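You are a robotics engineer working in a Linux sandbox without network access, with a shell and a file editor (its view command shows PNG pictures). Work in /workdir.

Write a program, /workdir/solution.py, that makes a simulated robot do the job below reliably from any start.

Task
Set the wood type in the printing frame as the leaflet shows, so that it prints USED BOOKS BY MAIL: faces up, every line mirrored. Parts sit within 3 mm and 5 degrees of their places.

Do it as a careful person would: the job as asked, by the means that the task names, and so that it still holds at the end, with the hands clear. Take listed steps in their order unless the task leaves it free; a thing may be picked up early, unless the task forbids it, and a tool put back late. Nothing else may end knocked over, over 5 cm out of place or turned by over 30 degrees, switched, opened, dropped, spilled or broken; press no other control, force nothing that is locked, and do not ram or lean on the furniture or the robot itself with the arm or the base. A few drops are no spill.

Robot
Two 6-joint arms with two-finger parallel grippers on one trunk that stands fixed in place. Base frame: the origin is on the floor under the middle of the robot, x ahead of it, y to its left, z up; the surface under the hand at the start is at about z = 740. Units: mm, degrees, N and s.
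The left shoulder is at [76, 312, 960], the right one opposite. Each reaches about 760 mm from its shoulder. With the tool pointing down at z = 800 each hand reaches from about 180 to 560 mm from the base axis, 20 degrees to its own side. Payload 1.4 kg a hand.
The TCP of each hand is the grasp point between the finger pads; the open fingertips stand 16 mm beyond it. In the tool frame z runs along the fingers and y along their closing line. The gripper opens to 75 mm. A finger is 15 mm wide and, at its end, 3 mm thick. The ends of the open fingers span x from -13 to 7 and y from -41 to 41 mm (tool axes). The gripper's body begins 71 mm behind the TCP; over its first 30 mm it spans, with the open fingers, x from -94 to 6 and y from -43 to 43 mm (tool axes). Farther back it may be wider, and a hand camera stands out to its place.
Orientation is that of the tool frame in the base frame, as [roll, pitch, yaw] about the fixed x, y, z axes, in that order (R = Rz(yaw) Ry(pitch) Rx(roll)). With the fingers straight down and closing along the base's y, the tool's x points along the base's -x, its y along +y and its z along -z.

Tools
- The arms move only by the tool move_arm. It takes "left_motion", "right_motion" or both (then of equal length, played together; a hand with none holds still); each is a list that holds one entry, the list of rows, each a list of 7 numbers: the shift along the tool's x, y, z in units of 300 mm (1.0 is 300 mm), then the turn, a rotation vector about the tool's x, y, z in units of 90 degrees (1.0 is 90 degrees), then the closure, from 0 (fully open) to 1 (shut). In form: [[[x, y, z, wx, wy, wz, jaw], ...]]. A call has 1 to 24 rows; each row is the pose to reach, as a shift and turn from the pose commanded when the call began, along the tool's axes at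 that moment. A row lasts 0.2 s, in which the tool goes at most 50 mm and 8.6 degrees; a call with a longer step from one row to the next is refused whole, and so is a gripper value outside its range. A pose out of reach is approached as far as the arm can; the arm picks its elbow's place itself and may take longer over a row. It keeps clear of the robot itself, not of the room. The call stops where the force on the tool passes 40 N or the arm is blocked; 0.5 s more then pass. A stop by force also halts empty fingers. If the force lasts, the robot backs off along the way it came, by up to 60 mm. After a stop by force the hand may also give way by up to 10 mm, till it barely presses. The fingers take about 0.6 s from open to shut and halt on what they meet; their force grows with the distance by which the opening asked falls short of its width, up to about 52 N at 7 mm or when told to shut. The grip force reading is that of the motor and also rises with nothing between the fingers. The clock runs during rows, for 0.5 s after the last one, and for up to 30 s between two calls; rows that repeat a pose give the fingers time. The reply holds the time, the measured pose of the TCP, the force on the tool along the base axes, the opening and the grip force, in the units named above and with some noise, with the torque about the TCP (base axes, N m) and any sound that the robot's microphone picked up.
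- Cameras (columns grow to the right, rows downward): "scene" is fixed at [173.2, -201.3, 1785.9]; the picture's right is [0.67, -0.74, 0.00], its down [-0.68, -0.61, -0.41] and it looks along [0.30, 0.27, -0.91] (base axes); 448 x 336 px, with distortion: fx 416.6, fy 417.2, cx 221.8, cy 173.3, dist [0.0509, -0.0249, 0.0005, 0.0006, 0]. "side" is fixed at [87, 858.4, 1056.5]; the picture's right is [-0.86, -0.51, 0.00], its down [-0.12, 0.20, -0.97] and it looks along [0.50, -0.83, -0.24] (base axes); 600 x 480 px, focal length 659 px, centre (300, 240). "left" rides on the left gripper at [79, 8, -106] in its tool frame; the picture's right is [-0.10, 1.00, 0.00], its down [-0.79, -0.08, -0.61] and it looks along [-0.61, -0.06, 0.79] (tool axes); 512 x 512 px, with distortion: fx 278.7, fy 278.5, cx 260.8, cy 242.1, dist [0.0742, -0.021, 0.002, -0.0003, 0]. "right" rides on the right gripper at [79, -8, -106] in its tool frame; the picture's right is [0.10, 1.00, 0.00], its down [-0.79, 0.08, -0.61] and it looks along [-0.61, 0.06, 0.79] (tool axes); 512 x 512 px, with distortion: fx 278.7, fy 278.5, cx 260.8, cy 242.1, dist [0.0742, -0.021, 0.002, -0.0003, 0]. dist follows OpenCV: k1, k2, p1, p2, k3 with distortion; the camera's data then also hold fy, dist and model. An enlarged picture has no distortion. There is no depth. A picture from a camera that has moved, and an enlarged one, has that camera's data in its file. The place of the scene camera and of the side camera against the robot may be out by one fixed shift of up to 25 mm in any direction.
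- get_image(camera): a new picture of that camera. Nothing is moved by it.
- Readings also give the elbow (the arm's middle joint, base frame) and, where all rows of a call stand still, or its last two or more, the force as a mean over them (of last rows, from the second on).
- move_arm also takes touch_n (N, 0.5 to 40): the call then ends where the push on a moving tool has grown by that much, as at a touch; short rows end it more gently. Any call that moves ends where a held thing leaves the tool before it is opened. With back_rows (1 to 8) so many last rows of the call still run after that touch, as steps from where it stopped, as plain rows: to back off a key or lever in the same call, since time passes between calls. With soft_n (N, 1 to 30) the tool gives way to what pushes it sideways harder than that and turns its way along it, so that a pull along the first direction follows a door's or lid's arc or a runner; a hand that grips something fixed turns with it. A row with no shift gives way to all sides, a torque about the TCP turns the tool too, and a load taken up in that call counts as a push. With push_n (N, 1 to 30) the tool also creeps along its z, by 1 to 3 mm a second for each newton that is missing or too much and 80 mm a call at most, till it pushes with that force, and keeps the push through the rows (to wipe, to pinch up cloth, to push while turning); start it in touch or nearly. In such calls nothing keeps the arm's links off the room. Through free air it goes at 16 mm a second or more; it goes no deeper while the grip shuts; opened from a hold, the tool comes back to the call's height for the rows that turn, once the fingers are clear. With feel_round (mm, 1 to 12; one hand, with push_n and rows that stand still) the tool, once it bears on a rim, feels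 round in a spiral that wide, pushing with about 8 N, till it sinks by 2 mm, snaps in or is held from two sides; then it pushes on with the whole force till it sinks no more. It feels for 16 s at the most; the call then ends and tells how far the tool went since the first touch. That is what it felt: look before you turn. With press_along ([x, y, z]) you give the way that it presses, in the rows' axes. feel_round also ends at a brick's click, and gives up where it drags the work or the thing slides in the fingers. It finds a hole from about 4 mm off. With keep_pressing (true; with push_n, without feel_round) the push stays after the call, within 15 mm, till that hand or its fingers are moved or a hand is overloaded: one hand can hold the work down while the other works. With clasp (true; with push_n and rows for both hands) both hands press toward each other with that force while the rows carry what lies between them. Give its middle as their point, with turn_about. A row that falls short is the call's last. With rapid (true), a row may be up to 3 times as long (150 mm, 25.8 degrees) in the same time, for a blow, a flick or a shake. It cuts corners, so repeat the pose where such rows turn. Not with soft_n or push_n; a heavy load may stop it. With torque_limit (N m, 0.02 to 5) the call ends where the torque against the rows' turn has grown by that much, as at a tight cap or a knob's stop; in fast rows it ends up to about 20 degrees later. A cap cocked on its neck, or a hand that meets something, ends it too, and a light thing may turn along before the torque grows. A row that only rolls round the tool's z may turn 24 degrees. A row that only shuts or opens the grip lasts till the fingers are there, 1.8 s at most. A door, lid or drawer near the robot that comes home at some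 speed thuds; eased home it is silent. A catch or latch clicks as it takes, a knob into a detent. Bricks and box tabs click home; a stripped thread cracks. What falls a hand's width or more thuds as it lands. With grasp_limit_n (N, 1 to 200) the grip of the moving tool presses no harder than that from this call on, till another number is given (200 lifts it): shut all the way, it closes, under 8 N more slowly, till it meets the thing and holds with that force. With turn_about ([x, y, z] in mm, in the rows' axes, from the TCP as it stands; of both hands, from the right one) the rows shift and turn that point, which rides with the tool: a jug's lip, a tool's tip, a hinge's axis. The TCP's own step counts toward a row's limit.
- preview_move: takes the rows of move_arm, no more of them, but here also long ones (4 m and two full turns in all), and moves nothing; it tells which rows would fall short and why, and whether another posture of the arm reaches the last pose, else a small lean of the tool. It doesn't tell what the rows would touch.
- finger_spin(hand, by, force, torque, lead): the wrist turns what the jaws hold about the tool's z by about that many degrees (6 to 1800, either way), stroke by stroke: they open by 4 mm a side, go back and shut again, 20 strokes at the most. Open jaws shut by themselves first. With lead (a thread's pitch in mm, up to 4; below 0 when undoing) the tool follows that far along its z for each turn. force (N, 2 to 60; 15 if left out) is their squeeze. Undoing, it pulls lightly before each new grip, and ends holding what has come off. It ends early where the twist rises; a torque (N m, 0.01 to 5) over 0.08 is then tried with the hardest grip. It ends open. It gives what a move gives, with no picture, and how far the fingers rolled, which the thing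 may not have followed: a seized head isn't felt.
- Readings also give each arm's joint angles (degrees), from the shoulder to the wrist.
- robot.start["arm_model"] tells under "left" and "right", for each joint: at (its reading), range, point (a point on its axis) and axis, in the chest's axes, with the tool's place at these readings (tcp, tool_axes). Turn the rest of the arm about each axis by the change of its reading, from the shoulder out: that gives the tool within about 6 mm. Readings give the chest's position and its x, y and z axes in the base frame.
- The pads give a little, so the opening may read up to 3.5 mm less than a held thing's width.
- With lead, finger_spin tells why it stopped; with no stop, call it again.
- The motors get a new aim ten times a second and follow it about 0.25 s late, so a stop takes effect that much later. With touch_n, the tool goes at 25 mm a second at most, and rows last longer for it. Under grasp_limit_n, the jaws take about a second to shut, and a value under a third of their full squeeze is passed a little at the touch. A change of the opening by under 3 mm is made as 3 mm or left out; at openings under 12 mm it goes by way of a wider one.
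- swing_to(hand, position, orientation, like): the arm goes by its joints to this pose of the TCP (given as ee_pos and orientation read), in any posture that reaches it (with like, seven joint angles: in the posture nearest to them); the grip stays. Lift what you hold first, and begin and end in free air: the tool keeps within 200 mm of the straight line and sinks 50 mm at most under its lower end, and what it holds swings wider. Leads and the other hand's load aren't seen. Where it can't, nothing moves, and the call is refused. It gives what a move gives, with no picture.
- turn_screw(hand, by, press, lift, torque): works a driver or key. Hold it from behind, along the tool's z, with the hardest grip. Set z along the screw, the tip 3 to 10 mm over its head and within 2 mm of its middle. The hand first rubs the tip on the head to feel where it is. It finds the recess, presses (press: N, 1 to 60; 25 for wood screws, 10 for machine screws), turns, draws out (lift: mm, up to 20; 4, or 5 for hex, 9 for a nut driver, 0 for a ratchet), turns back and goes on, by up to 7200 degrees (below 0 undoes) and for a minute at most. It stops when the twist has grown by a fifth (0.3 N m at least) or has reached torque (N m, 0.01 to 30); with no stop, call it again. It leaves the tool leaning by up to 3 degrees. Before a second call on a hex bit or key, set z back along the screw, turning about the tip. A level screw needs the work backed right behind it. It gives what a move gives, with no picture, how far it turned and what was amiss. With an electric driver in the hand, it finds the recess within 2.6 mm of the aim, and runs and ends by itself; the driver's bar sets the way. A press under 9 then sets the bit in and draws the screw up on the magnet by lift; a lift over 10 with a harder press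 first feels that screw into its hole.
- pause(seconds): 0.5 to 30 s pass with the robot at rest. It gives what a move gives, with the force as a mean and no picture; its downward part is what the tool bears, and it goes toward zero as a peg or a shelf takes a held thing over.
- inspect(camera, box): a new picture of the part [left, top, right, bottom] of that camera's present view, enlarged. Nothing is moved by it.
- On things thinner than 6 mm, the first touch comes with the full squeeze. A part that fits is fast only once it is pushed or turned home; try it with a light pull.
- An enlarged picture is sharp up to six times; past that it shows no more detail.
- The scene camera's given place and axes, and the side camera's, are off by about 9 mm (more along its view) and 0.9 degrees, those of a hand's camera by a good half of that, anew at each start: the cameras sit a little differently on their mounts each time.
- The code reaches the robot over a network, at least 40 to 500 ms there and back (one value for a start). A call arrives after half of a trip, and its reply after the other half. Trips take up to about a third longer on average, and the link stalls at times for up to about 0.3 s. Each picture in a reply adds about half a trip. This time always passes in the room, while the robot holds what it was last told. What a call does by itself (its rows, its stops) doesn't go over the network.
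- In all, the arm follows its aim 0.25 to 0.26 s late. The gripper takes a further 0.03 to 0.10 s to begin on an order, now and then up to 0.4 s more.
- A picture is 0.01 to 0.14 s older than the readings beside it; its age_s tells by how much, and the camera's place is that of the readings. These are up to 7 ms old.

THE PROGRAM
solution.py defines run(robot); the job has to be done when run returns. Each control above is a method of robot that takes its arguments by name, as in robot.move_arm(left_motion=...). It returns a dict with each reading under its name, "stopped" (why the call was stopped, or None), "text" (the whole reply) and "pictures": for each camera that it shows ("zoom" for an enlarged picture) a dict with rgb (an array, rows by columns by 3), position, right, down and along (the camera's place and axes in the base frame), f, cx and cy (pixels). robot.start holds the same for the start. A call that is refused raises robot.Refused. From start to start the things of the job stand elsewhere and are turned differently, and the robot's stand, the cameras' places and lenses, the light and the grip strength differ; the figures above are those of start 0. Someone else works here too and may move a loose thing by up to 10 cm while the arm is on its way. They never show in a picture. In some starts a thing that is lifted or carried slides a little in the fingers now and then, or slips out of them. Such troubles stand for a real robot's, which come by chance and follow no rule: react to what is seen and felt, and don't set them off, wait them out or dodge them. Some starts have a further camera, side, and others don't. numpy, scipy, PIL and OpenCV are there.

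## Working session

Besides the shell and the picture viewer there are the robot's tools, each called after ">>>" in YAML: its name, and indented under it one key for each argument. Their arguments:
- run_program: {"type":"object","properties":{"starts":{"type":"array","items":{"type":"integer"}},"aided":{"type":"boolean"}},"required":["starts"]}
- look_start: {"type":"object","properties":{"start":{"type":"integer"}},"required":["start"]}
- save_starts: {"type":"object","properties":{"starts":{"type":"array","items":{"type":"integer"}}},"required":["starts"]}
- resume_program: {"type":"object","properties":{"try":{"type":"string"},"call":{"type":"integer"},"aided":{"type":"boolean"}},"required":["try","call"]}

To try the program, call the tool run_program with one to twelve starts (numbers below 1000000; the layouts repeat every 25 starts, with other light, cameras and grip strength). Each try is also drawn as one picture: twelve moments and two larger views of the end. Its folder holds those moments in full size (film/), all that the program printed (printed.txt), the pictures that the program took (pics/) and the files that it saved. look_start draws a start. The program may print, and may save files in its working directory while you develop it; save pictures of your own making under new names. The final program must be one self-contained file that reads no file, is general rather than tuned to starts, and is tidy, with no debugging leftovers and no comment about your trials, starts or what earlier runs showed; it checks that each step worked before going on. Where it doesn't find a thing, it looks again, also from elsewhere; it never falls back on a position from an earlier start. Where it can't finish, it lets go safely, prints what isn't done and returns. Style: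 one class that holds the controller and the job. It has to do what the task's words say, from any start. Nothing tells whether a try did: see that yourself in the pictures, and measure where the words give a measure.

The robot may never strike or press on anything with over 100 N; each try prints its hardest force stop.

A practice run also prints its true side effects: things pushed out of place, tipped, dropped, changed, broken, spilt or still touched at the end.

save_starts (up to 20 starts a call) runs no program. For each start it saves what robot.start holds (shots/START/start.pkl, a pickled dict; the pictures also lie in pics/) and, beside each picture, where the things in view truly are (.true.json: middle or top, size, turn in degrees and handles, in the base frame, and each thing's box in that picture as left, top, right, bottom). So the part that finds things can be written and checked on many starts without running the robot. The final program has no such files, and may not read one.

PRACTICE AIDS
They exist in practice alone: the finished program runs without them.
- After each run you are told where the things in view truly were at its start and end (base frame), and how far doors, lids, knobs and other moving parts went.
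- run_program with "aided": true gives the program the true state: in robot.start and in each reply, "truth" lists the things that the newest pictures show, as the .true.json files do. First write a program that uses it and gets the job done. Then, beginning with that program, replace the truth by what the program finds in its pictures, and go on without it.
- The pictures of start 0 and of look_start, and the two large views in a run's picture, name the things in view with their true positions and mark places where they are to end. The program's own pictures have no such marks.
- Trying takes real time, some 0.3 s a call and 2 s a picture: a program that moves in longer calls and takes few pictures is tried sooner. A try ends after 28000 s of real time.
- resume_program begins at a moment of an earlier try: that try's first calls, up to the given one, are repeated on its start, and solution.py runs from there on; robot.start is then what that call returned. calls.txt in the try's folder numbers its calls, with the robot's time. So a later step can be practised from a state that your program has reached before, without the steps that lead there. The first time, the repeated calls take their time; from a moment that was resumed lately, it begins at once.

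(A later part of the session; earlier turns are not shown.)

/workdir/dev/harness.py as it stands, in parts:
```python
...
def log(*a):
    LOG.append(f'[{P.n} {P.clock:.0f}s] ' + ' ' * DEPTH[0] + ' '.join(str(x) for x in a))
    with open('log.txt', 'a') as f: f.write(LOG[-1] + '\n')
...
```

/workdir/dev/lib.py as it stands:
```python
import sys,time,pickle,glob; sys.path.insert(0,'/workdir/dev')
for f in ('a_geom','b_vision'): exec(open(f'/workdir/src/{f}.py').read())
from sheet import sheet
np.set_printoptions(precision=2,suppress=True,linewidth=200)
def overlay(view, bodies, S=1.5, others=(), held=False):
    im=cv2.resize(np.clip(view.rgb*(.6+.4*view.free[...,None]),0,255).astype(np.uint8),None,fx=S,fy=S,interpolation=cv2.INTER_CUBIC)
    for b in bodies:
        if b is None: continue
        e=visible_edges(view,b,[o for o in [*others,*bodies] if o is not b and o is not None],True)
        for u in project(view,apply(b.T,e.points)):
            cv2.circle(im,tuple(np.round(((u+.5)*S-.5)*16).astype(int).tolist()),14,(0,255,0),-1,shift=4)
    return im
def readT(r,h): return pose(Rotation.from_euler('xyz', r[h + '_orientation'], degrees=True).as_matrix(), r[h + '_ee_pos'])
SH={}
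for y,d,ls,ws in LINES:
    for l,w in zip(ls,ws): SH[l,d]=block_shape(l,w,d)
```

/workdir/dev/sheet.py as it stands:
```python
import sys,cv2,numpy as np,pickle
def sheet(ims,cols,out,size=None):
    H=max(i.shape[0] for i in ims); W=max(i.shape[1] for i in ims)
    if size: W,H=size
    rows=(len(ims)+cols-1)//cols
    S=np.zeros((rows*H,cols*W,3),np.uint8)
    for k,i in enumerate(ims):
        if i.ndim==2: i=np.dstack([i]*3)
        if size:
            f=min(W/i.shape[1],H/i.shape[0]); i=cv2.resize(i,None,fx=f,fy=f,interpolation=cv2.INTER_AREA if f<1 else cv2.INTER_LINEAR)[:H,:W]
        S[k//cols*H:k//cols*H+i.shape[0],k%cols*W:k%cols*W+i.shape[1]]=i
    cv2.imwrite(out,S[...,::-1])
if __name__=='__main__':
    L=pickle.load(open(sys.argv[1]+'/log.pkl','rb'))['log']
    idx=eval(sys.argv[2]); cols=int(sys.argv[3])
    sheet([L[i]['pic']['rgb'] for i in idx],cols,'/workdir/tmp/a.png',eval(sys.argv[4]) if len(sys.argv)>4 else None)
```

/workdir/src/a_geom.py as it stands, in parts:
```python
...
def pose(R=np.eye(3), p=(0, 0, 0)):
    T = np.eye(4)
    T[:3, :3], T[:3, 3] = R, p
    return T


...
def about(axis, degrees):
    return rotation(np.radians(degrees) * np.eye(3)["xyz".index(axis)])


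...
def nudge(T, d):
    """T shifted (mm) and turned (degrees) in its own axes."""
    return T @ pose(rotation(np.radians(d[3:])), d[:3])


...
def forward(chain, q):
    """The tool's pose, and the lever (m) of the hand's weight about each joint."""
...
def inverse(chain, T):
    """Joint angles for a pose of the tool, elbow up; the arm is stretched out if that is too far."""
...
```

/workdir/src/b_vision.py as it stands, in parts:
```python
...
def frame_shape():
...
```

```bash
cd /workdir; cat >> dev/lib.py <<'EOF'
def loadview(run,n):
    d=pickle.load(open(f'/workdir/runs/{run}/v/{n}.pkl','rb'))
    d['rgb']=cv2.imdecode(d['rgb'],1).astype(np.float32); d['free']=cv2.imdecode(d['free'],0).astype(np.float32)
    return NS(**d)
def loadck(run,n=None):
    if n is None: n=max(int(f.split('_')[-1][:-4]) for f in glob.glob(f'/workdir/runs/{run}/ck_*.pkl'))
    return NS(**pickle.load(open(f'/workdir/runs/{run}/ck_{n}.pkl','rb')))
FR=frame_shape()
def shape_of(l,d): return FR if l is None else SH[l,d]
EOF
cat > dev/t3.py <<'EOF'
exec(open('/workdir/dev/lib.py').read())
import re
run=sys.argv[1]; F=pose(about('z',float(sys.argv[4])),[float(sys.argv[2]),float(sys.argv[3]),740])
J=loadck(run)
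for h in ('left','right'):
  arm=J.arms[h]; print(h,arm.mount)
  for line in open(f'/workdir/runs/{run}/log.txt'):
    m=re.match(r'\[(\d+) .*look '+h+r' .* 175 f',line)
    if not m: continue
    v=loadview(run,m[1])
    if not v.fits or v.fits[-1][4]<.55: continue
    M=inv(v.T)@v.fits[-1][3]
    tcp=F@inv(M)@inv(nudge(arm.eye,arm.mount)); rd=v.read@inv(arm.eye)
    q=inverse(arm.chain,rd); qt=inverse(arm.chain,tcp)
    print(m[1],np.degrees(q).round(0),'err',np.degrees(qt-q),'lever',forward(arm.chain,q)[1][1:5],round(v.fits[-1][4],2))
EOF
python3 dev/t3.py 010_start1 520 99 114
```

```text
left [ 1.05  6.19 -1.95  0.07  0.33 -0.53]
18 [  14.   -1.  133.   17.   69. -109.] err [-0.55 -0.25  0.22 -0.09 -0.37  0.97] lever [0.29 0.29 0.07 0.01] 0.9
20 [ 33.  53.  51.  76.  90. -92.] err [ 0.18 -0.75  1.57 -1.19  0.39  1.51] lever [ 0.46  0.25  0.   -0.  ] 0.93
22 [ 47.  33. 102.  29. 114. -77.] err [-0.34 -0.91  1.34 -1.02 -0.4   0.91] lever [ 0.39  0.25  0.03 -0.03] 0.96
26 [-0. 25. 96. 44. 66. 76.] err [ 0.02 -0.41  0.2  -0.09  0.29  1.37] lever [0.39 0.27 0.03 0.03] 0.99
28 [ 25.  59.  38.  84. 105. 101.] err [ 0.29 -0.27  0.58 -0.53  0.58  1.7 ] lever [ 0.48  0.25  0.   -0.01] 0.96
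30 [ 26.  14. 128.   5. 107. 102.] err [-0.45 -0.76  1.53 -1.88 -0.13  0.7 ] lever [ 0.33  0.27  0.07 -0.01] 0.98
51 [  15.   -0.  133.   16.   68. -111.] err [-0.59 -0.24  0.13  0.07 -0.35  0.91] lever [0.29 0.29 0.07 0.02] 0.93
53 [ 34.  52.  52.  76.  90. -94.] err [ 0.27 -0.54  1.27 -0.98  0.68  1.68] lever [ 0.46  0.25  0.   -0.  ] 0.95
55 [ 48.  33. 102.  29. 113. -80.] err [-0.32 -1.12  1.52 -1.16 -0.51  0.85] lever [ 0.39  0.25  0.03 -0.03] 0.98
59 [ 1. 26. 95. 44. 66. 73.] err [ 0.04 -0.52  0.46 -0.34  0.31  1.37] lever [0.39 0.27 0.03 0.03] 0.98
61 [ 27.  58.  40.  83. 105.  99.] err [ 0.2  -0.53  0.98 -0.73  0.53  1.64] lever [ 0.47  0.25 -0.   -0.01] 0.97
63 [ 27.  14. 128.   4. 107. 100.] err [-0.51 -0.77  1.8  -2.32 -0.2   0.54] lever [ 0.33  0.27  0.07 -0.01] 0.97
84 [  15.   -1.  133.   17.   68. -111.] err [-0.44 -0.29  0.29 -0.14 -0.13  0.96] lever [0.29 0.29 0.07 0.01] 0.89
86 [ 33.  53.  50.  77.  90. -94.] err [ 0.32 -0.67  1.52 -1.14  0.64  1.65] lever [ 0.46  0.25  0.   -0.  ] 0.94
88 [ 47.  33. 102.  29. 114. -80.] err [-0.27 -0.89  1.25 -0.91 -0.45  0.85] lever [ 0.39  0.25  0.03 -0.03] 0.97
92 [ 0. 25. 96. 43. 65. 73.] err [ 0.03 -0.46  0.29 -0.16  0.28  1.33] lever [0.38 0.27 0.03 0.03] 0.98
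94 [ 26.  58.  39.  83. 105.  99.] err [ 0.31 -0.49  0.94 -0.75  0.5   1.64] lever [ 0.47  0.25 -0.   -0.01] 0.97
96 [ 27.  14. 128.   4. 107. 100.] err [-0.41 -0.8   1.78 -2.19 -0.18  0.65] lever [ 0.33  0.27  0.07 -0.01] 0.96
right [ 1.93 -1.23 13.49 -0.17  0.18 -0.26]
34 [  34.   21.  107.   20.   70. -106.] err [ 1.72 -3.05  3.55 -4.28  2.37  4.03] lever [0.39 0.3  0.07 0.01] 0.88
36 [ 49.  70.  22.  77.  91. -93.] err [  1.67  -9.41  16.71 -12.51   1.7    4.05] lever [ 0.52  0.27  0.03 -0.01] 0.88
38 [ 62.  33.  95.  25. 117. -80.] err [ 2.28 -1.31  3.71 -2.14  2.33  4.62] lever [ 0.43  0.29  0.06 -0.03] 0.95
41 [ 48.  46.  52.  59. 109.  66.] err [ 1.83 -2.05  2.75 -2.81  1.92  4.32] lever [ 0.49  0.3   0.05 -0.01] 0.93
43 [23. 57. 58. 47. 68. 83.] err [ 0.87 -4.46  7.84 -6.75  1.91  3.46] lever [0.51 0.29 0.04 0.02] 0.98
45 [ 48.  23. 103.  22. 109. 106.] err [ 2.11 -2.    1.69 -1.89  2.14  4.29] lever [ 0.41  0.3   0.07 -0.01] 0.92
67 [  33.   22.  103.   26.   70. -107.] err [ 1.64 -3.12  3.71 -4.4   2.24  4.01] lever [0.4  0.3  0.06 0.01] 0.85
69 [ 48.  70.  21.  81.  91. -94.] err [  1.6   -9.8   16.62 -12.8    1.43   3.97] lever [ 0.51  0.26  0.02 -0.01] 0.86
71 [ 62.  35.  90.  32. 117. -81.] err [ 2.22 -1.39  3.99 -2.18  2.12  4.64] lever [ 0.43  0.28  0.05 -0.03] 0.96
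74 [ 47.  48.  50.  64. 109.  66.] err [ 1.98 -2.43  3.69 -3.43  2.07  4.48] lever [ 0.49  0.29  0.04 -0.01] 0.91
76 [23. 59. 55. 52. 68. 82.] err [ 0.9  -4.72  8.59 -7.3   1.73  3.4 ] lever [0.5  0.28 0.03 0.02] 0.97
78 [ 47.  24.  99.  28. 109. 105.] err [ 2.2  -1.84  1.57 -1.79  2.3   4.57] lever [ 0.41  0.3   0.06 -0.01] 0.96
100 [  33.   23.  102.   26.   70. -108.] err [ 1.71 -3.11  3.69 -4.37  2.23  4.01] lever [0.4  0.3  0.06 0.01] 0.87
102 [ 48.  71.  20.  81.  91. -94.] err [  1.55 -10.21  17.53 -13.25   1.32   3.89] lever [ 0.51  0.26  0.02 -0.01] 0.85
104 [ 62.  36.  89.  32. 117. -81.] err [ 2.18 -1.23  3.14 -2.16  2.12  4.62] lever [ 0.44  0.28  0.05 -0.03] 0.97
107 [ 47.  48.  49.  65. 109.  65.] err [ 1.87 -2.39  3.61 -3.38  1.91  4.36] lever [ 0.49  0.29  0.04 -0.01] 0.92
109 [23. 59. 53. 53. 68. 82.] err [ 0.78 -4.92  8.99 -7.51  1.67  3.41] lever [0.51 0.28 0.03 0.02] 0.97
111 [ 47.  25.  98.  28. 109. 105.] err [ 2.06 -1.91  1.68 -1.94  2.04  4.36] lever [ 0.41  0.3   0.06 -0.01] 0.95
```

```bash
cd /workdir && ls -la . src dev runs && wc -l src/* && cat src/a_geom.py
```

```text
.:
total 88
drwxr-xr-x  9 agent agent  4096 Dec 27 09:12 .
drwxr-xr-x 22 root  root   4096 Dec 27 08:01 ..
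drwxr-xr-x  2 agent agent  4096 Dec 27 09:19 dev
drwxr-xr-x  2 agent agent  4096 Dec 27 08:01 pics
drwxr-xr-x 11 agent agent  4096 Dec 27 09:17 runs
drwxr-xr-x 14 agent agent  4096 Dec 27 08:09 shots
-rw-r--r--  1 agent agent 50343 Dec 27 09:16 solution.py
drwxr-xr-x  2 agent agent  4096 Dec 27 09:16 src
drwxr-xr-x  3 agent agent  4096 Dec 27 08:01 start0
drwxr-xr-x  2 agent agent  4096 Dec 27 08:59 tmp

dev:
total 112
drwxr-xr-x 2 agent agent 4096 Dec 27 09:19 .
drwxr-xr-x 9 agent agent 4096 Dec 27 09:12 ..
-rw-r--r-- 1 agent agent 2175 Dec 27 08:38 base.py
-rwxr-xr-x 1 agent agent  498 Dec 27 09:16 build.sh
-rw-r--r-- 1 agent agent  486 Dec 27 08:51 dbg.py
-rw-r--r-- 1 agent agent 1511 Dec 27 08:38 e1.py
-rw-r--r-- 1 agent agent 1391 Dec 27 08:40 e2.py
-rw-r--r-- 1 agent agent 2935 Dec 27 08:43 e3.py
-rw-r--r-- 1 agent agent 2516 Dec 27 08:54 e4.py
-rw-r--r-- 1 agent agent  831 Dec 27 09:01 e5.py
-rw-r--r-- 1 agent agent 2686 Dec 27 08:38 ex.py
-rw-r--r-- 1 agent agent 4813 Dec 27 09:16 harness.py
-rw-r--r-- 1 agent agent 1434 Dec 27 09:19 lib.py
-rw-r--r-- 1 agent agent  823 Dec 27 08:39 sheet.py
-rw-r--r-- 1 agent agent 1269 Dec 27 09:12 t1.py
-rw-r--r-- 1 agent agent 1364 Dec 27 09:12 t2.py
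-rw-r--r-- 1 agent agent  708 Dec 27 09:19 t3.py
-rw-r--r-- 1 agent agent 2997 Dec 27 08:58 t_blocks.py
-rw-r--r-- 1 agent agent 2600 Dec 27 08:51 t_frame.py
-rw-r--r-- 1 agent agent 1952 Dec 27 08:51 t_geom.py
-rw-r--r-- 1 agent agent 1433 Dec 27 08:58 t_glyph.py
-rw-r--r-- 1 agent agent  820 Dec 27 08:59 t_glyph2.py
-rw-r--r-- 1 agent agent 2019 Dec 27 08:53 t_kin.py
-rw-r--r-- 1 agent agent 1019 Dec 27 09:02 t_stick.py
-rw-r--r-- 1 agent agent 9129 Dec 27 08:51 vis.py

runs:
total 44
drwxr-xr-x 11 agent agent 4096 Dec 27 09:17 .
drwxr-xr-x  9 agent agent 4096 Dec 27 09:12 ..
drwxr-xr-x  4 agent agent 4096 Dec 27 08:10 002_start0
drwxr-xr-x  3 agent agent 4096 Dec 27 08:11 003_start1
drwxr-xr-x  4 agent agent 4096 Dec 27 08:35 004_start0
drwxr-xr-x  4 agent agent 4096 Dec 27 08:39 005_start0
drwxr-xr-x  4 agent agent 4096 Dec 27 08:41 006_start0
drwxr-xr-x  4 agent agent 4096 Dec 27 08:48 007_start0
drwxr-xr-x  4 agent agent 4096 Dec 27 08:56 008_start0
drwxr-xr-x  4 agent agent 4096 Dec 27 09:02 009_start0
drwxr-xr-x  5 agent agent 4096 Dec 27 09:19 010_start1

src:
total 60
drwxr-xr-x 2 agent agent  4096 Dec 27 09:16 .
drwxr-xr-x 9 agent agent  4096 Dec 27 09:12 ..
-rw-r--r-- 1 agent agent  7274 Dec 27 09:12 a_geom.py
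-rw-r--r-- 1 agent agent 17203 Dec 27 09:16 b_vision.py
-rw-r--r-- 1 agent agent 20231 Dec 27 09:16 c_job.py
-rw-r--r-- 1 agent agent   379 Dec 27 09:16 d_blocks.py
  171 src/a_geom.py
  337 src/b_vision.py
  384 src/c_job.py
   14 src/d_blocks.py
  906 total
"""Sets wood type in a printing frame so that it prints USED BOOKS BY MAIL.

Lengths are in mm. A pose is a 4 x 4 matrix. The frame's x runs along its rows and its y toward
the HEAD rail; a block's x runs across its letter, its y toward the letter's top, its z to the face.
"""
from itertools import product
from types import SimpleNamespace as NS

import cv2
import numpy as np
from numpy.linalg import inv, norm
from scipy.optimize import least_squares
from scipy.spatial.transform import Rotation

# The forme as the leaflet shows it from above: each row's y, its blocks' depth, letters and widths.
LINES = [(58.6, 36, "*DESU*", (32, 27, 21, 24, 28, 32)),
         (0.0, 48, "SKOOB", (29, 33, 35, 35, 32)),
         (-58.6, 36, "LIAM YB", (22, 13, 29, 34, 15, 26, 25))]
SYMMETRIC = "*OI "
BODY_H, TYPE_H = 20.0, 23.0
FLOOR, RIM, HALF_ROW, PLAY = 7.0, 19.0, 83.0, 0.6
TABLE = 740.0

# Mirrored outlines, in per cent of the half size of the letter.
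GLYPHS = {
    "*": "0,-93 -28,-44 -89,-46 -56,0 -89,46 -28,44 0,93 28,44 89,46 56,0 89,-46 28,-44",
    "A": "-100,-100 -63,100 63,100 100,-100 29,-100 23,-68 -23,-68 -29,-100/-17,-35 17,-35 0,70",
    "B": "-68,-91 -89,-76 -100,-49 -100,-25 -92,-6 -78,5 -55,11 -83,21 -95,34 -95,64 -85,82 -64,94 "
         "-34,100 100,100 100,-100 -21,-100 -46,-97/20,-66 20,-7 -10,-8 -20,-17 -20,-52 -12,-62/"
         "20,24 20,69 -4,69 -15,63 -15,33 -5,25",
    "D": "-78,-87 -95,-66 -100,-39 -100,61 -89,80 -68,93 -36,100 100,100 100,-100 -25,-100 -51,-97/"
         "18,-65 18,66 -12,63 -20,51 -20,-54 -12,-62",
    "E": "-100,-100 -100,-61 -1,-61 -1,-15 -90,-15 -90,23 -1,23 -1,61 -94,61 -94,100 100,100 100,-100",
    "I": "-100,-100 -100,100 100,100 100,-100",
    "K": "-100,-100 -48,8 -90,100 -13,100 23,22 23,100 100,100 100,-100 23,-100 23,-8 -20,-100",
    "L": "-100,-100 -100,-65 0,-65 0,100 100,100 100,-100",
    "M": "-100,-100 -100,100 -22,100 0,-24 22,100 100,100 100,-100 53,-100 53,38 23,-100 -23,-100 "
         "-53,38 -53,-100",
    "O": "-42,-97 -74,-87 -90,-73 -100,-50 -100,50 -90,75 -74,87 -42,97 0,100 42,97 74,87 90,75 "
         "100,50 100,-50 90,-73 74,-87 42,-97 0,-100/0,-64 14,-60 19,-50 19,50 14,60 0,64 -14,60 "
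         "-19,50 -19,-50 -14,-60",
    "S": "-31,-100 -67,-91 -86,-78 -100,-55 -100,-28 -91,-15 -77,-3 11,41 21,53 11,63 -6,64 -16,56 "
         "-16,42 -96,42 -96,56 -84,78 -62,92 -23,100 23,100 62,92 85,80 97,61 97,39 75,15 -9,-27 "
         "-19,-38 -19,-58 -3,-64 14,-61 19,-53 19,-25 99,-25 98,-58 85,-79 62,-92 22,-100",
    "U": "-75,-87 -93,-70 -100,-52 -100,100 -21,100 -21,-50 -14,-61 0,-64 14,-61 21,-50 21,100 "
         "100,100 100,-52 93,-70 75,-87 39,-97 0,-100 -39,-97",
    "Y": "-37,-100 -37,-33 -100,100 -23,100 0,35 23,100 100,100 37,-33 37,-100",
}

# Materials and their colours as log(red / green), log(blue / green).
GROUND, STEEL, BROWN, RED, WOOD, INK = range(6)
CHROMA = np.array([[-.3, -.15], [-.02, .05], [.26, -.2], [.95, -.12], [.23, -.5], [0, 0]])
PALE = np.array([.02, -.07])


# ---------------------------------------------------------------- geometry

def pose(R=np.eye(3), p=(0, 0, 0)):
    T = np.eye(4)
    T[:3, :3], T[:3, 3] = R, p
    return T


def shift(*p):
    return pose(p=p)


def rotation(vector):
    return cv2.Rodrigues(np.asarray(vector, float))[0]


def about(axis, degrees):
    return rotation(np.radians(degrees) * np.eye(3)["xyz".index(axis)])


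def turn_of(T):
    return Rotation.from_matrix(T[:3, :3]).as_rotvec(degrees=True)


def yaw_of(T):
    return np.degrees(np.arctan2(T[1, 0] - T[0, 1], T[0, 0] + T[1, 1]))


def tilt_of(T):
    return np.degrees(np.arccos(np.clip(T[2, 2], -1, 1)))


def apply(T, points):
    return np.asarray(points, float) @ T[:3, :3].T + T[:3, 3]


def nudge(T, d):
    """T shifted (mm) and turned (degrees) in its own axes."""
    return T @ pose(rotation(np.radians(d[3:])), d[:3])


def offset(A, B):
    """The nudge that takes A to B."""
    D = inv(A) @ B
    return np.r_[D[:3, 3], turn_of(D)]


def downward(yaw, tilt=0):
    """A hand's orientation: fingers down, then leaning away from the camera's side by tilt."""
    return about("z", yaw) @ np.diag([-1., 1., -1.]) @ about("y", -tilt)


def angle_about(axis, a, b):
    return np.arctan2(axis @ np.cross(a, b), a @ b - (a @ axis) * (b @ axis))


# ---------------------------------------------------------------- arm kinematics

JOINTS = [0, 1, 3, 4, 5, 6]
JOINT_MARGIN = np.radians([10, 5, 14, 3, 10, 5])
BEAM_FRONT, BEAM_TOP = 140.0, 930.0
HAND = np.array([[x, y, z] for x, y, z in product((10, -94), (-60, 60), (-71, -150))] + [[100, 0, -106]])


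def make_chain(model, chest):
    axes = np.array(model["axis"])[JOINTS] @ chest[:3, :3].T
    axes /= norm(axes, axis=1, keepdims=True)
    points = apply(chest, np.array(model["point"])[JOINTS])
    tip = chest @ pose(Rotation.from_matrix(np.transpose(model["tool_axes"])).as_matrix(), model["tcp"])
    return NS(at=np.radians(model["at"])[JOINTS], limits=np.radians(model["range"])[JOINTS], axes=axes,
              points=points, tip=tip, wrist=points[4] + axes[4] * (axes[4] @ (points[5] - points[4])))


def forward(chain, q):
    """The tool's pose, and the lever (m) of the hand's weight about each joint."""
    T, axes, points = np.eye(4), [], []
    for axis, point, angle in zip(chain.axes, chain.points, q - chain.at):
        axes.append(T[:3, :3] @ axis)
        points.append(apply(T, point))
        R = rotation(axis * angle)
        T = T @ pose(R, point - R @ point)
    T = T @ chain.tip
    axes, reach = np.array(axes), apply(T, [-40, 0, -110]) - np.array(points)
    return T, (axes[:, 1] * reach[:, 0] - axes[:, 0] * reach[:, 1]) / 1000


def inverse(chain, T):
    """Joint angles for a pose of the tool, elbow up; the arm is stretched out if that is too far."""
    (swivel, pitch, _, _, lean, roll), (base, shoulder, elbow, knuckle, _, _) = chain.axes, chain.points
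    M = T @ inv(chain.tip)
    wrist = apply(M, chain.wrist) - base
    d1 = angle_about(swivel, chain.wrist - base, wrist)
    back = rotation(-swivel * d1)
    R = back @ M[:3, :3]
    now = angle_about(lean, pitch, roll)
    d5 = np.sign(now) * np.arccos(np.clip(pitch @ R @ roll, -1, 1)) - now
    d234 = angle_about(pitch, rotation(lean * d5) @ roll, R @ roll)
    d6 = angle_about(roll, lean, rotation(-lean * d5) @ rotation(-pitch * d234) @ R @ lean)
    span = back @ wrist + base + rotation(pitch * d234) @ (knuckle - chain.wrist) - shoulder
    upper, fore = elbow - shoulder, knuckle - elbow
    now = angle_about(pitch, upper, fore)
    cosine = (span @ span - upper @ upper - fore @ fore) / (2 * norm(upper) * norm(fore))
    d3 = np.sign(now) * np.arccos(np.clip(cosine, -1, 1)) - now
    d2 = angle_about(pitch, upper + rotation(pitch * d3) @ fore, span)
    return (chain.at + [d1, d2, d3, d234 - d2 - d3, d5, d6] + np.pi) % (2 * np.pi) - np.pi


def joint_error(chain, flaws, q):
    """True minus read joint angles: a fixed offset plus the sag under the hand's weight."""
    return np.radians(flaws[:6] + np.r_[0, flaws[6:9], 0, 0] * forward(chain, q)[1])


def true_pose(chain, flaws, q, T):
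    """Where something on the hand truly is that the readings put at T."""
    return forward(chain, q + joint_error(chain, flaws, q))[0] @ inv(forward(chain, q)[0]) @ T
```

```bash
cd /workdir && cat src/b_vision.py
```

```text
# ---------------------------------------------------------------- models of the things

def line_points(a, b, step, margin):
    length = norm(b - a)
    count = int(round((length - 2 * margin) / step))
    if count < 1:
        count, margin = 1, 0
    along = margin + (np.arange(count) + .5) / count * (length - 2 * margin)
    return np.hstack([a + np.outer(along / length, b - a), np.tile((b - a) / length, (count, 1))])


def make_shape(boxes, step, bevel, glyph=(), ink=INK):
    """Boxes (low corner, high corner, material) and a raised letter, with points along their edges."""
    low, high = (np.array([box[k] for box in boxes], float) for k in (0, 1))
    points = []
    for (lo, hi), axis, corner in product(zip(low, high), range(3), range(4)):
        a = np.where([(corner >> ((k - axis - 1) % 3)) & 1 for k in range(3)], hi - bevel, lo + bevel)
        b = a.copy()
        a[axis], b[axis] = lo[axis], hi[axis]
        points.append(line_points(a, b, min(step, (hi[axis] - lo[axis]) / 5), 1.2))
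    face = None
    if glyph:
        face = np.zeros((501, 501), np.uint8)
        cv2.fillPoly(face, [np.round((g * 10 + 250) * 16).astype(np.int32) for g in glyph], 1, shift=4)
        for outline, z in product(glyph, (BODY_H, TYPE_H)):
            points += [line_points(np.r_[a, z], np.r_[b, z], step, .3)
                       for a, b in zip(outline, np.roll(outline, -1, 0))]
    points = np.vstack(points)
    return NS(low=low, high=high, stuff=np.array([box[2] for box in boxes]), glyph=glyph, face=face, ink=ink,
              corners=np.array(list(product(*zip(low.min(0), high.max(0))))),
              points=points[:, :3], tangents=points[:, 3:])


def frame_shape():
    x, y, inner = HALF_ROW + 14, 91, 77
    boxes = [((-x, -y, 4), (x, y, FLOOR), STEEL),
             ((-x, -y, FLOOR), (-HALF_ROW, y, RIM), STEEL), ((HALF_ROW, -y, FLOOR), (x, y, RIM), STEEL)]
    for near, far, stuff in ((-y, -inner, STEEL), (-40.3, -24.3, BROWN), (24.3, 40.3, BROWN), (inner, y, RED)):
        boxes.append(((-HALF_ROW, near, FLOOR), (HALF_ROW, far, RIM), stuff))
    return make_shape(boxes, 4, .15)


def block_shape(letter, width, depth):
    size = np.array([width - 4, depth - 5]) / 200
    glyph = [np.array([point.split(",") for point in outline.split()], float) * size
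             for outline in GLYPHS.get(letter, "").split("/") if outline]
    box = ((-width / 2, -depth / 2, 0), (width / 2, depth / 2, BODY_H), WOOD)
    shape = make_shape([box], 2, .2, glyph, RED if letter == "*" else INK)
    shape.letter, shape.width, shape.depth = letter, width, depth
    shape.name = {"*": "star", " ": "blank"}.get(letter, ("large " if depth > 40 else "") + letter)
    return shape


def finger_points(opening, sign, grow=0.0):
    """The corners of one finger in the tool's axes."""
    section = [(6, 0, 16), (-7, 0, 16), (6, 4, 16), (-7, 4, 16), (6, 0, -60), (6, 28, -60), (-80, 0, -60), (-80, 28, -60)]
    return np.array([(x + grow * np.sign(x), sign * (opening / 2 + y + (grow if y else -grow)), z + grow)
                     for x, y, z in section])


def cast(bodies, eye, directions):
    """Distance, material and face of the first surface that each ray meets."""
    count = len(directions)
    best, stuff, face = np.full(count, np.inf), np.full(count, GROUND), np.zeros(count, int)
    for k, body in enumerate(bodies):
        shape, R = body.shape, body.T[:3, :3]
        start, way = (eye - body.T[:3, 3]) @ R, directions @ R
        way = np.where(np.abs(way) < 1e-9, 1e-9, way)
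        a, b = (shape.low - start) / way[:, None], (shape.high - start) / way[:, None]
        near = np.minimum(a, b)
        t = near.max(2)
        t[(t > np.maximum(a, b).min(2)) | (t < 0)] = np.inf
        rows, box = np.arange(count), t.argmin(1)
        hit = t[rows, box] < best
        best[hit], stuff[hit] = t[rows, box][hit], shape.stuff[box][hit]
        face[hit] = (near[rows, box].argmax(1) + 3 * box + 30 * k + 1)[hit]
        if shape.glyph:
            t = (np.linspace(TYPE_H, BODY_H, 9) - start[2]) / way[:, 2:]
            cell = np.clip(np.round((start[:2] + t[..., None] * way[:, None, :2]) * 10 + 250), 0, 500).astype(int)
            t = np.where((shape.face[cell[..., 1], cell[..., 0]] > 0) & (t > 0), t, np.inf).min(1)
            hit = t <= np.minimum(best + 1e-6, 1e9)
            best[hit], stuff[hit], face[hit] = t[hit], shape.ink, -1
    return best, stuff, face


# ---------------------------------------------------------------- pictures

def camera_pose(picture):
    axes = np.transpose([picture["right"], picture["down"], picture["along"]])
    return pose(Rotation.from_matrix(axes).as_matrix(), picture["position"])


def make_view(picture, T, gain):
    rgb = (np.asarray(picture["rgb"]) * gain).astype(np.float32)
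    return NS(rgb=rgb, T=T, f=float(picture["f"]), c=np.array([picture["cx"], picture["cy"]]) - .5,
              free=np.ones(rgb.shape[:2], np.float32))


def project(view, points):
    C = apply(inv(view.T), points)
    return C[..., :2] / np.maximum(C[..., 2:], 1e-3) * view.f + view.c


def rays(view, uv):
    way = np.concatenate([(uv - view.c) / view.f, np.ones(uv.shape[:-1] + (1,))], -1) @ view.T[:3, :3].T
    return way / norm(way, axis=-1, keepdims=True)


def sample(image, uv):
    uv = uv.astype(np.float32)
    return cv2.remap(image, uv[..., 0], uv[..., 1], cv2.INTER_LINEAR, borderMode=cv2.BORDER_CONSTANT)


def blank_out(view, points):
    hull = cv2.convexHull(np.clip(project(view, points), -1e4, 1e4).astype(np.int32))
    cv2.fillConvexPoly(view.free, hull, 0)


def chroma(rgb):
    return np.log((rgb[..., ::2] + 4) / (rgb[..., 1:2] + 4))


def white_balance(rgb):
    """Gains that give the picture's bright parts the colour of the pale table."""
    pixels = np.asarray(rgb, np.float32).reshape(-1, 3)
    pixels = pixels[pixels.max(1) < 250]
    cast_off = np.median(chroma(pixels[pixels[:, 1] >= np.percentile(pixels[:, 1], 70)]), 0) - PALE
    return np.exp(-np.insert(np.clip(cast_off, -.25, .25), 1, 0))


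def woodness(rgb):
    """1 on bare wood, 0 on ink, steel, trays and table."""
    red, blue = np.moveaxis(chroma(rgb), -1, 0)
    return np.clip(np.minimum.reduce([(-blue - .12) / .25, (red + .15) / .17, (.75 - red) / .2]), 0, 1)


def rectify(view, centre, half, res):
    """The picture as a level map about centre, and where that map is valid."""
    ticks = np.arange(-int(half / res), int(half / res) + 1) * res
    x, y = np.meshgrid(ticks, ticks)
    uv = project(view, np.stack([x, y, 0 * x], -1) + centre)
    pixels = view.f * res / norm(centre - view.T[:3, 3])
    image = cv2.GaussianBlur(view.rgb, (0, 0), pixels / 2.5) if pixels > 1.3 else view.rgb
    return sample(image, uv), sample(view.free, uv) > .99


# ---------------------------------------------------------------- fitting a model's edges

def visible_edges(view, body, others, held):
    """The model's edge points that show cleanly, with the materials on their two sides."""
    points, eye = body.shape.points, view.T[:3, 3]
    uv = project(view, apply(body.T, points))
    distance = norm(apply(body.T, points) - eye, axis=1)
    tangent = project(view, apply(body.T, points + .1 * body.shape.tangents)) - uv
    size = norm(tangent, axis=1)
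    normal = tangent[:, ::-1] * [1, -1] / np.maximum(size, 1e-9)[:, None]
    keep = (uv > 4).all(1) & (uv < np.array(view.free.shape[::-1]) - 5).all(1) & (size > .025 * view.f / distance)
    if not held:
        keep &= sample(view.free, uv[None])[0] > .99
    i = np.flatnonzero(keep)
    near = .45 * view.f / distance[i]
    far = np.maximum(2.2, near * 1.5)
    probes = uv[i] + np.stack([-far, -near, 0 * near, near, far])[..., None] * normal[i]
    depth, stuff, face = (a.reshape(5, -1) for a in cast([body, *others], eye, rays(view, probes).reshape(-1, 3)))
    clean = (depth[2] > distance[i] - 1.3) & (stuff[0] == stuff[1]) & (stuff[3] == stuff[4]) & (face[1] != face[3])
    clean &= (stuff[1] != stuff[3]) | ((face[0] == face[1]) & (face[3] == face[4]))
    return NS(points=points[i[clean]], normal=normal[i[clean]], change=CHROMA[stuff[3][clean]] - CHROMA[stuff[1][clean]])


def find_edges(view, uv, edges, reach):
    """For each point, the way along its normal to the picture's best matching edge, and a weight."""
    step = max(.5, reach / 12)
    count = int(np.ceil(reach / step)) + 4
    ticks = np.arange(-count, count + 1) * step
    normal = edges.normal[:, None]
    line = uv[:, None] + ticks[:, None] * normal
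    profile = np.mean([sample(view.rgb, line + k * step * normal[..., ::-1] * [1, -1]) for k in (-3, -1.5, 0, 1.5, 3)], 0)
    profile = cv2.blur(profile, (3, 1))
    slope = norm(profile[:, 5:-3] - profile[:, 3:-5], axis=2) / 2
    power = (edges.change ** 2).sum(1)
    plain = power < .12
    seen = chroma(profile[:, 8:]) - chroma(profile[:, :-8])
    match = np.clip((seen * edges.change[:, None]).sum(2) / np.maximum(power, 1e-3)[:, None] * 1.6, 0, 1) ** 2
    match[plain] = 1
    ticks = ticks[4:-4]
    score = np.sqrt(slope / (profile[:, 4:-4].mean(2) + 25)) * match * np.exp(-.5 * (ticks / reach) ** 2)
    score[:, 1:-1] *= (slope[:, 1:-1] >= slope[:, 2:]) & (slope[:, 1:-1] >= slope[:, :-2])
    rows, peak = np.arange(len(uv)), score[:, 1:-1].argmax(1) + 1
    before, top, after = (slope[rows, peak + k] for k in (-1, 0, 1))
    way = ticks[peak] + step * np.clip(.5 * (before - after) / np.minimum(before - 2 * top + after, -1e-6), -1, 1)
    weight = np.clip(score[rows, peak] / .25, 0, 1) ** 2 * np.where(plain, .25 if reach < 4 else .02, 1)
    return way, weight, plain


def fit(view, shape, T, sigma, reach, others=(), held=False):
    """Move a model from T till its edges lie on the picture's.

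    sigma tells how far T may be off (mm, degrees), reach how far (mm) edges are sought. The score is the
    share of the coloured edges that were found where the model has them.
    """
    body = NS(shape=shape, T=T.copy(), score=0., info=None)
    prior = np.diag(1 / np.square(sigma, dtype=float))
    scale = view.f / norm(T[:3, 3] - view.T[:3, 3])
    reach = max(2., reach * scale)
    for window in [*np.geomspace(reach, 2, 2 + int(2 * np.log2(reach / 2))), 2]:
        edges = visible_edges(view, body, others, held)
        if len(edges.points) < 20:
            return body
        normal = edges.normal
        uv = project(view, apply(body.T, edges.points))
        way, weight, plain = find_edges(view, uv, edges, window)
        goal = (uv * normal).sum(1) + way
        for spread in window / np.arange(1, 5):
            C = apply(inv(view.T) @ body.T, edges.points)
            miss = goal - (project(view, apply(body.T, edges.points)) * normal).sum(1)
            pull = np.c_[normal, -(normal * C[:, :2]).sum(1) / C[:, 2]] * (view.f / C[:, 2:])
            pull = pull @ view.T[:3, :3].T @ body.T[:3, :3]
            J = np.c_[pull, np.radians(np.cross(edges.points, pull))]
            w = weight / (1 + (miss / spread) ** 2) ** 2 / (2 * spread) ** 2
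            body.info = J.T @ (J * w[:, None]) + prior
            body.T = nudge(body.T, np.linalg.solve(body.info, J.T @ (w * miss) - prior @ offset(T, body.T)))
    found = (np.abs(miss) < max(1, .35 * scale)) * np.minimum(1, 2 * weight)
    body.score = found[~plain].sum() / max(20, (~plain).sum())
    return body


# ---------------------------------------------------------------- finding things

def match_frame(view, centre, half, yaws):
    """The likeliest poses of the frame about centre, by its red rail and brown reglets."""
    res = 2.5
    image, valid = rectify(view, centre + [0, 0, RIM - 2], half + 140, res)
    redness = np.where(valid, np.clip(chroma(image)[..., 0], -.15, .7) * (1 - woodness(image)), 0).astype(np.float32)
    x, y = np.meshgrid(*[np.arange(-56, 57) * res] * 2)
    found = []
    for yaw in yaws:
        u, v, _ = np.moveaxis(np.stack([x, y, 0 * x], -1) @ about("z", yaw), -1, 0)
        inside = (np.abs(u) < HALF_ROW + 14) & (np.abs(v) < 97)
        template = (np.abs(u) < HALF_ROW) * (.7 * (np.abs(v - 84) < 7) + .33 * (np.abs(np.abs(v) - 32.3) < 8))
        template = (template - template[inside].mean()) * inside
        scores = cv2.matchTemplate(redness, template.astype(np.float32), cv2.TM_CCORR)
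        _, score, _, at = cv2.minMaxLoc(scores)
        found.append((score, pose(about("z", yaw), centre + np.r_[(np.array(at) - len(scores) // 2) * res, 0])))
    return [T for _, T in sorted(found, key=lambda item: -item[0])]


def match_blocks(view, centre, half, options):
    """Rank (shape, orientation) options for a block that rests near centre by the pattern of its wood."""
    res, size = 1.25, 34
    eye, level = view.T[:3, 3], centre + [0, 0, BODY_H]
    steps = int(half / res)
    image, valid = rectify(view, level, (size + steps + .5) * res, res)
    wood = np.where(valid, woodness(image), .15).astype(np.float32)
    side = 2 * size + 1
    patches = np.lib.stride_tricks.sliding_window_view(wood, (side, side)).reshape(-1, side * side)

    def on_map(T, points):
        way = apply(T, points) - eye
        spot = (eye + way * ((level[2] - eye[2]) / way[:, 2:]) - level)[:, :2] / res + size
        return np.round((spot * 2 + .5) * 16).astype(np.int32)

    poses, templates, masks = [], [], []
    for shape, R in options:
        T = pose(R, centre - R @ [0, 0, BODY_H / 2])
        T[2, 3] += centre[2] - apply(T, shape.corners)[:, 2].min()
        canvas = np.zeros((2 * side, 2 * side), np.uint8)
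        cv2.fillConvexPoly(canvas, cv2.convexHull(on_map(T, shape.corners)), 255, shift=4)
        masks.append(cv2.dilate(canvas[::2, ::2], np.ones((7, 7))).ravel() > 0)
        if shape.glyph and R[:, 2] @ (eye - T[:3, 3]) > BODY_H * 2:
            for z in (BODY_H + 1, TYPE_H):
                cv2.fillPoly(canvas, [on_map(T, np.c_[g, np.full(len(g), z)]) for g in shape.glyph], 0, shift=4)
        templates.append(cv2.blur(cv2.resize(canvas, (side, side), interpolation=cv2.INTER_AREA), (3, 3)).ravel())
        poses.append(T)
    masks, templates = np.array(masks, np.float32), np.array(templates, np.float32)
    areas = masks.sum(1, keepdims=True)
    templates = (templates - (templates * masks).sum(1, keepdims=True) / areas) * masks
    spread = masks @ (patches ** 2).T - (masks @ patches.T) ** 2 / areas
    scores = templates @ patches.T / norm(templates, axis=1, keepdims=True) / np.sqrt(np.maximum(spread, .02 * areas))
    ranked = []
    for k in np.argsort(-scores.max(1)):
        row, column = divmod(scores[k].argmax(), 2 * steps + 1)
        ranked.append(NS(shape=options[k][0], score=scores[k].max(),
                         T=shift((column - steps) * res, (row - steps) * res, 0) @ poses[k]))
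    return ranked


def recognise(view, centre, half, options, others=()):
    """The block that best explains the picture near centre, or None."""
    tried = []
    ranked = match_blocks(view, centre, half, options)
    for guess in ranked:
        if len(tried) == 4 or guess.score < max(.4, ranked[0].score - .12):
            break
        if any(b.shape is guess.shape and norm(offset(b.T, guess.T)[3:]) < 25 for b in tried):
            continue
        block = fit(view, guess.shape, guess.T, [8, 8, 5, 2, 2, 10], 3, others)
        block.rank = block.score + guess.score
        tried.append(block)
    best = max(tried, key=lambda b: b.rank, default=None)
    return best if best and best.score > .6 else None


def wood_patches(view, centre, half):
    """The middles of the patches of wood in a picture that are about the size of a block."""
    res = 1.5
    image, valid = rectify(view, centre + [0, 0, BODY_H - 4], half, res)
    mask = cv2.morphologyEx(((woodness(image) > .6) & valid).astype(np.uint8), cv2.MORPH_CLOSE, np.ones((5, 5)))
    _, _, stats, _ = cv2.connectedComponentsWithStats(mask)
    middles = []
    for x, y, w, h, area in stats[1:]:
        if area * res ** 2 > 80 and 12 < max(w, h) * res < 150:
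            columns, rows = (int(np.ceil(extent * res / 75)) for extent in (w, h))
            for i, j in product(range(columns), range(rows)):
                cell = np.array([x + w * (i + .5) / columns, y + h * (j + .5) / rows]) - len(mask) / 2
                middles.append(centre + np.r_[cell * res, 0])
    return middles


def fingertips(view, guesses):
    """The pixels of the two dark fingertips against a bright ground, or None."""
    grey = cv2.GaussianBlur(view.rgb.mean(2), (0, 0), .8)
    scale = view.f / 150
    tips = []
    for u, v in guesses:
        left, right = (int(np.clip(u + k * 11 * scale, 0, grey.shape[1])) for k in (-1, 1))
        top, bottom = (int(np.clip(v + k * scale, 0, grey.shape[0])) for k in (-14, 18))
        patch = grey[top:bottom, left:right]
        dark, bright = np.percentile(patch[-3:], 5), np.median(patch[:10])
        _, labels = cv2.connectedComponents((patch < (dark + bright) / 2).astype(np.uint8))
        finger = labels == labels[-1, patch[-1].argmin()]
        row = np.flatnonzero(finger.any(1))[0]
        if bright < 1.7 * dark or row < 3 or row > len(patch) - 8:
            return None
        tips.append([left + np.argwhere(finger[row:row + int(.6 * scale) + 1])[:, 1].mean(), top + row - .5])
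    return np.array(tips)
```

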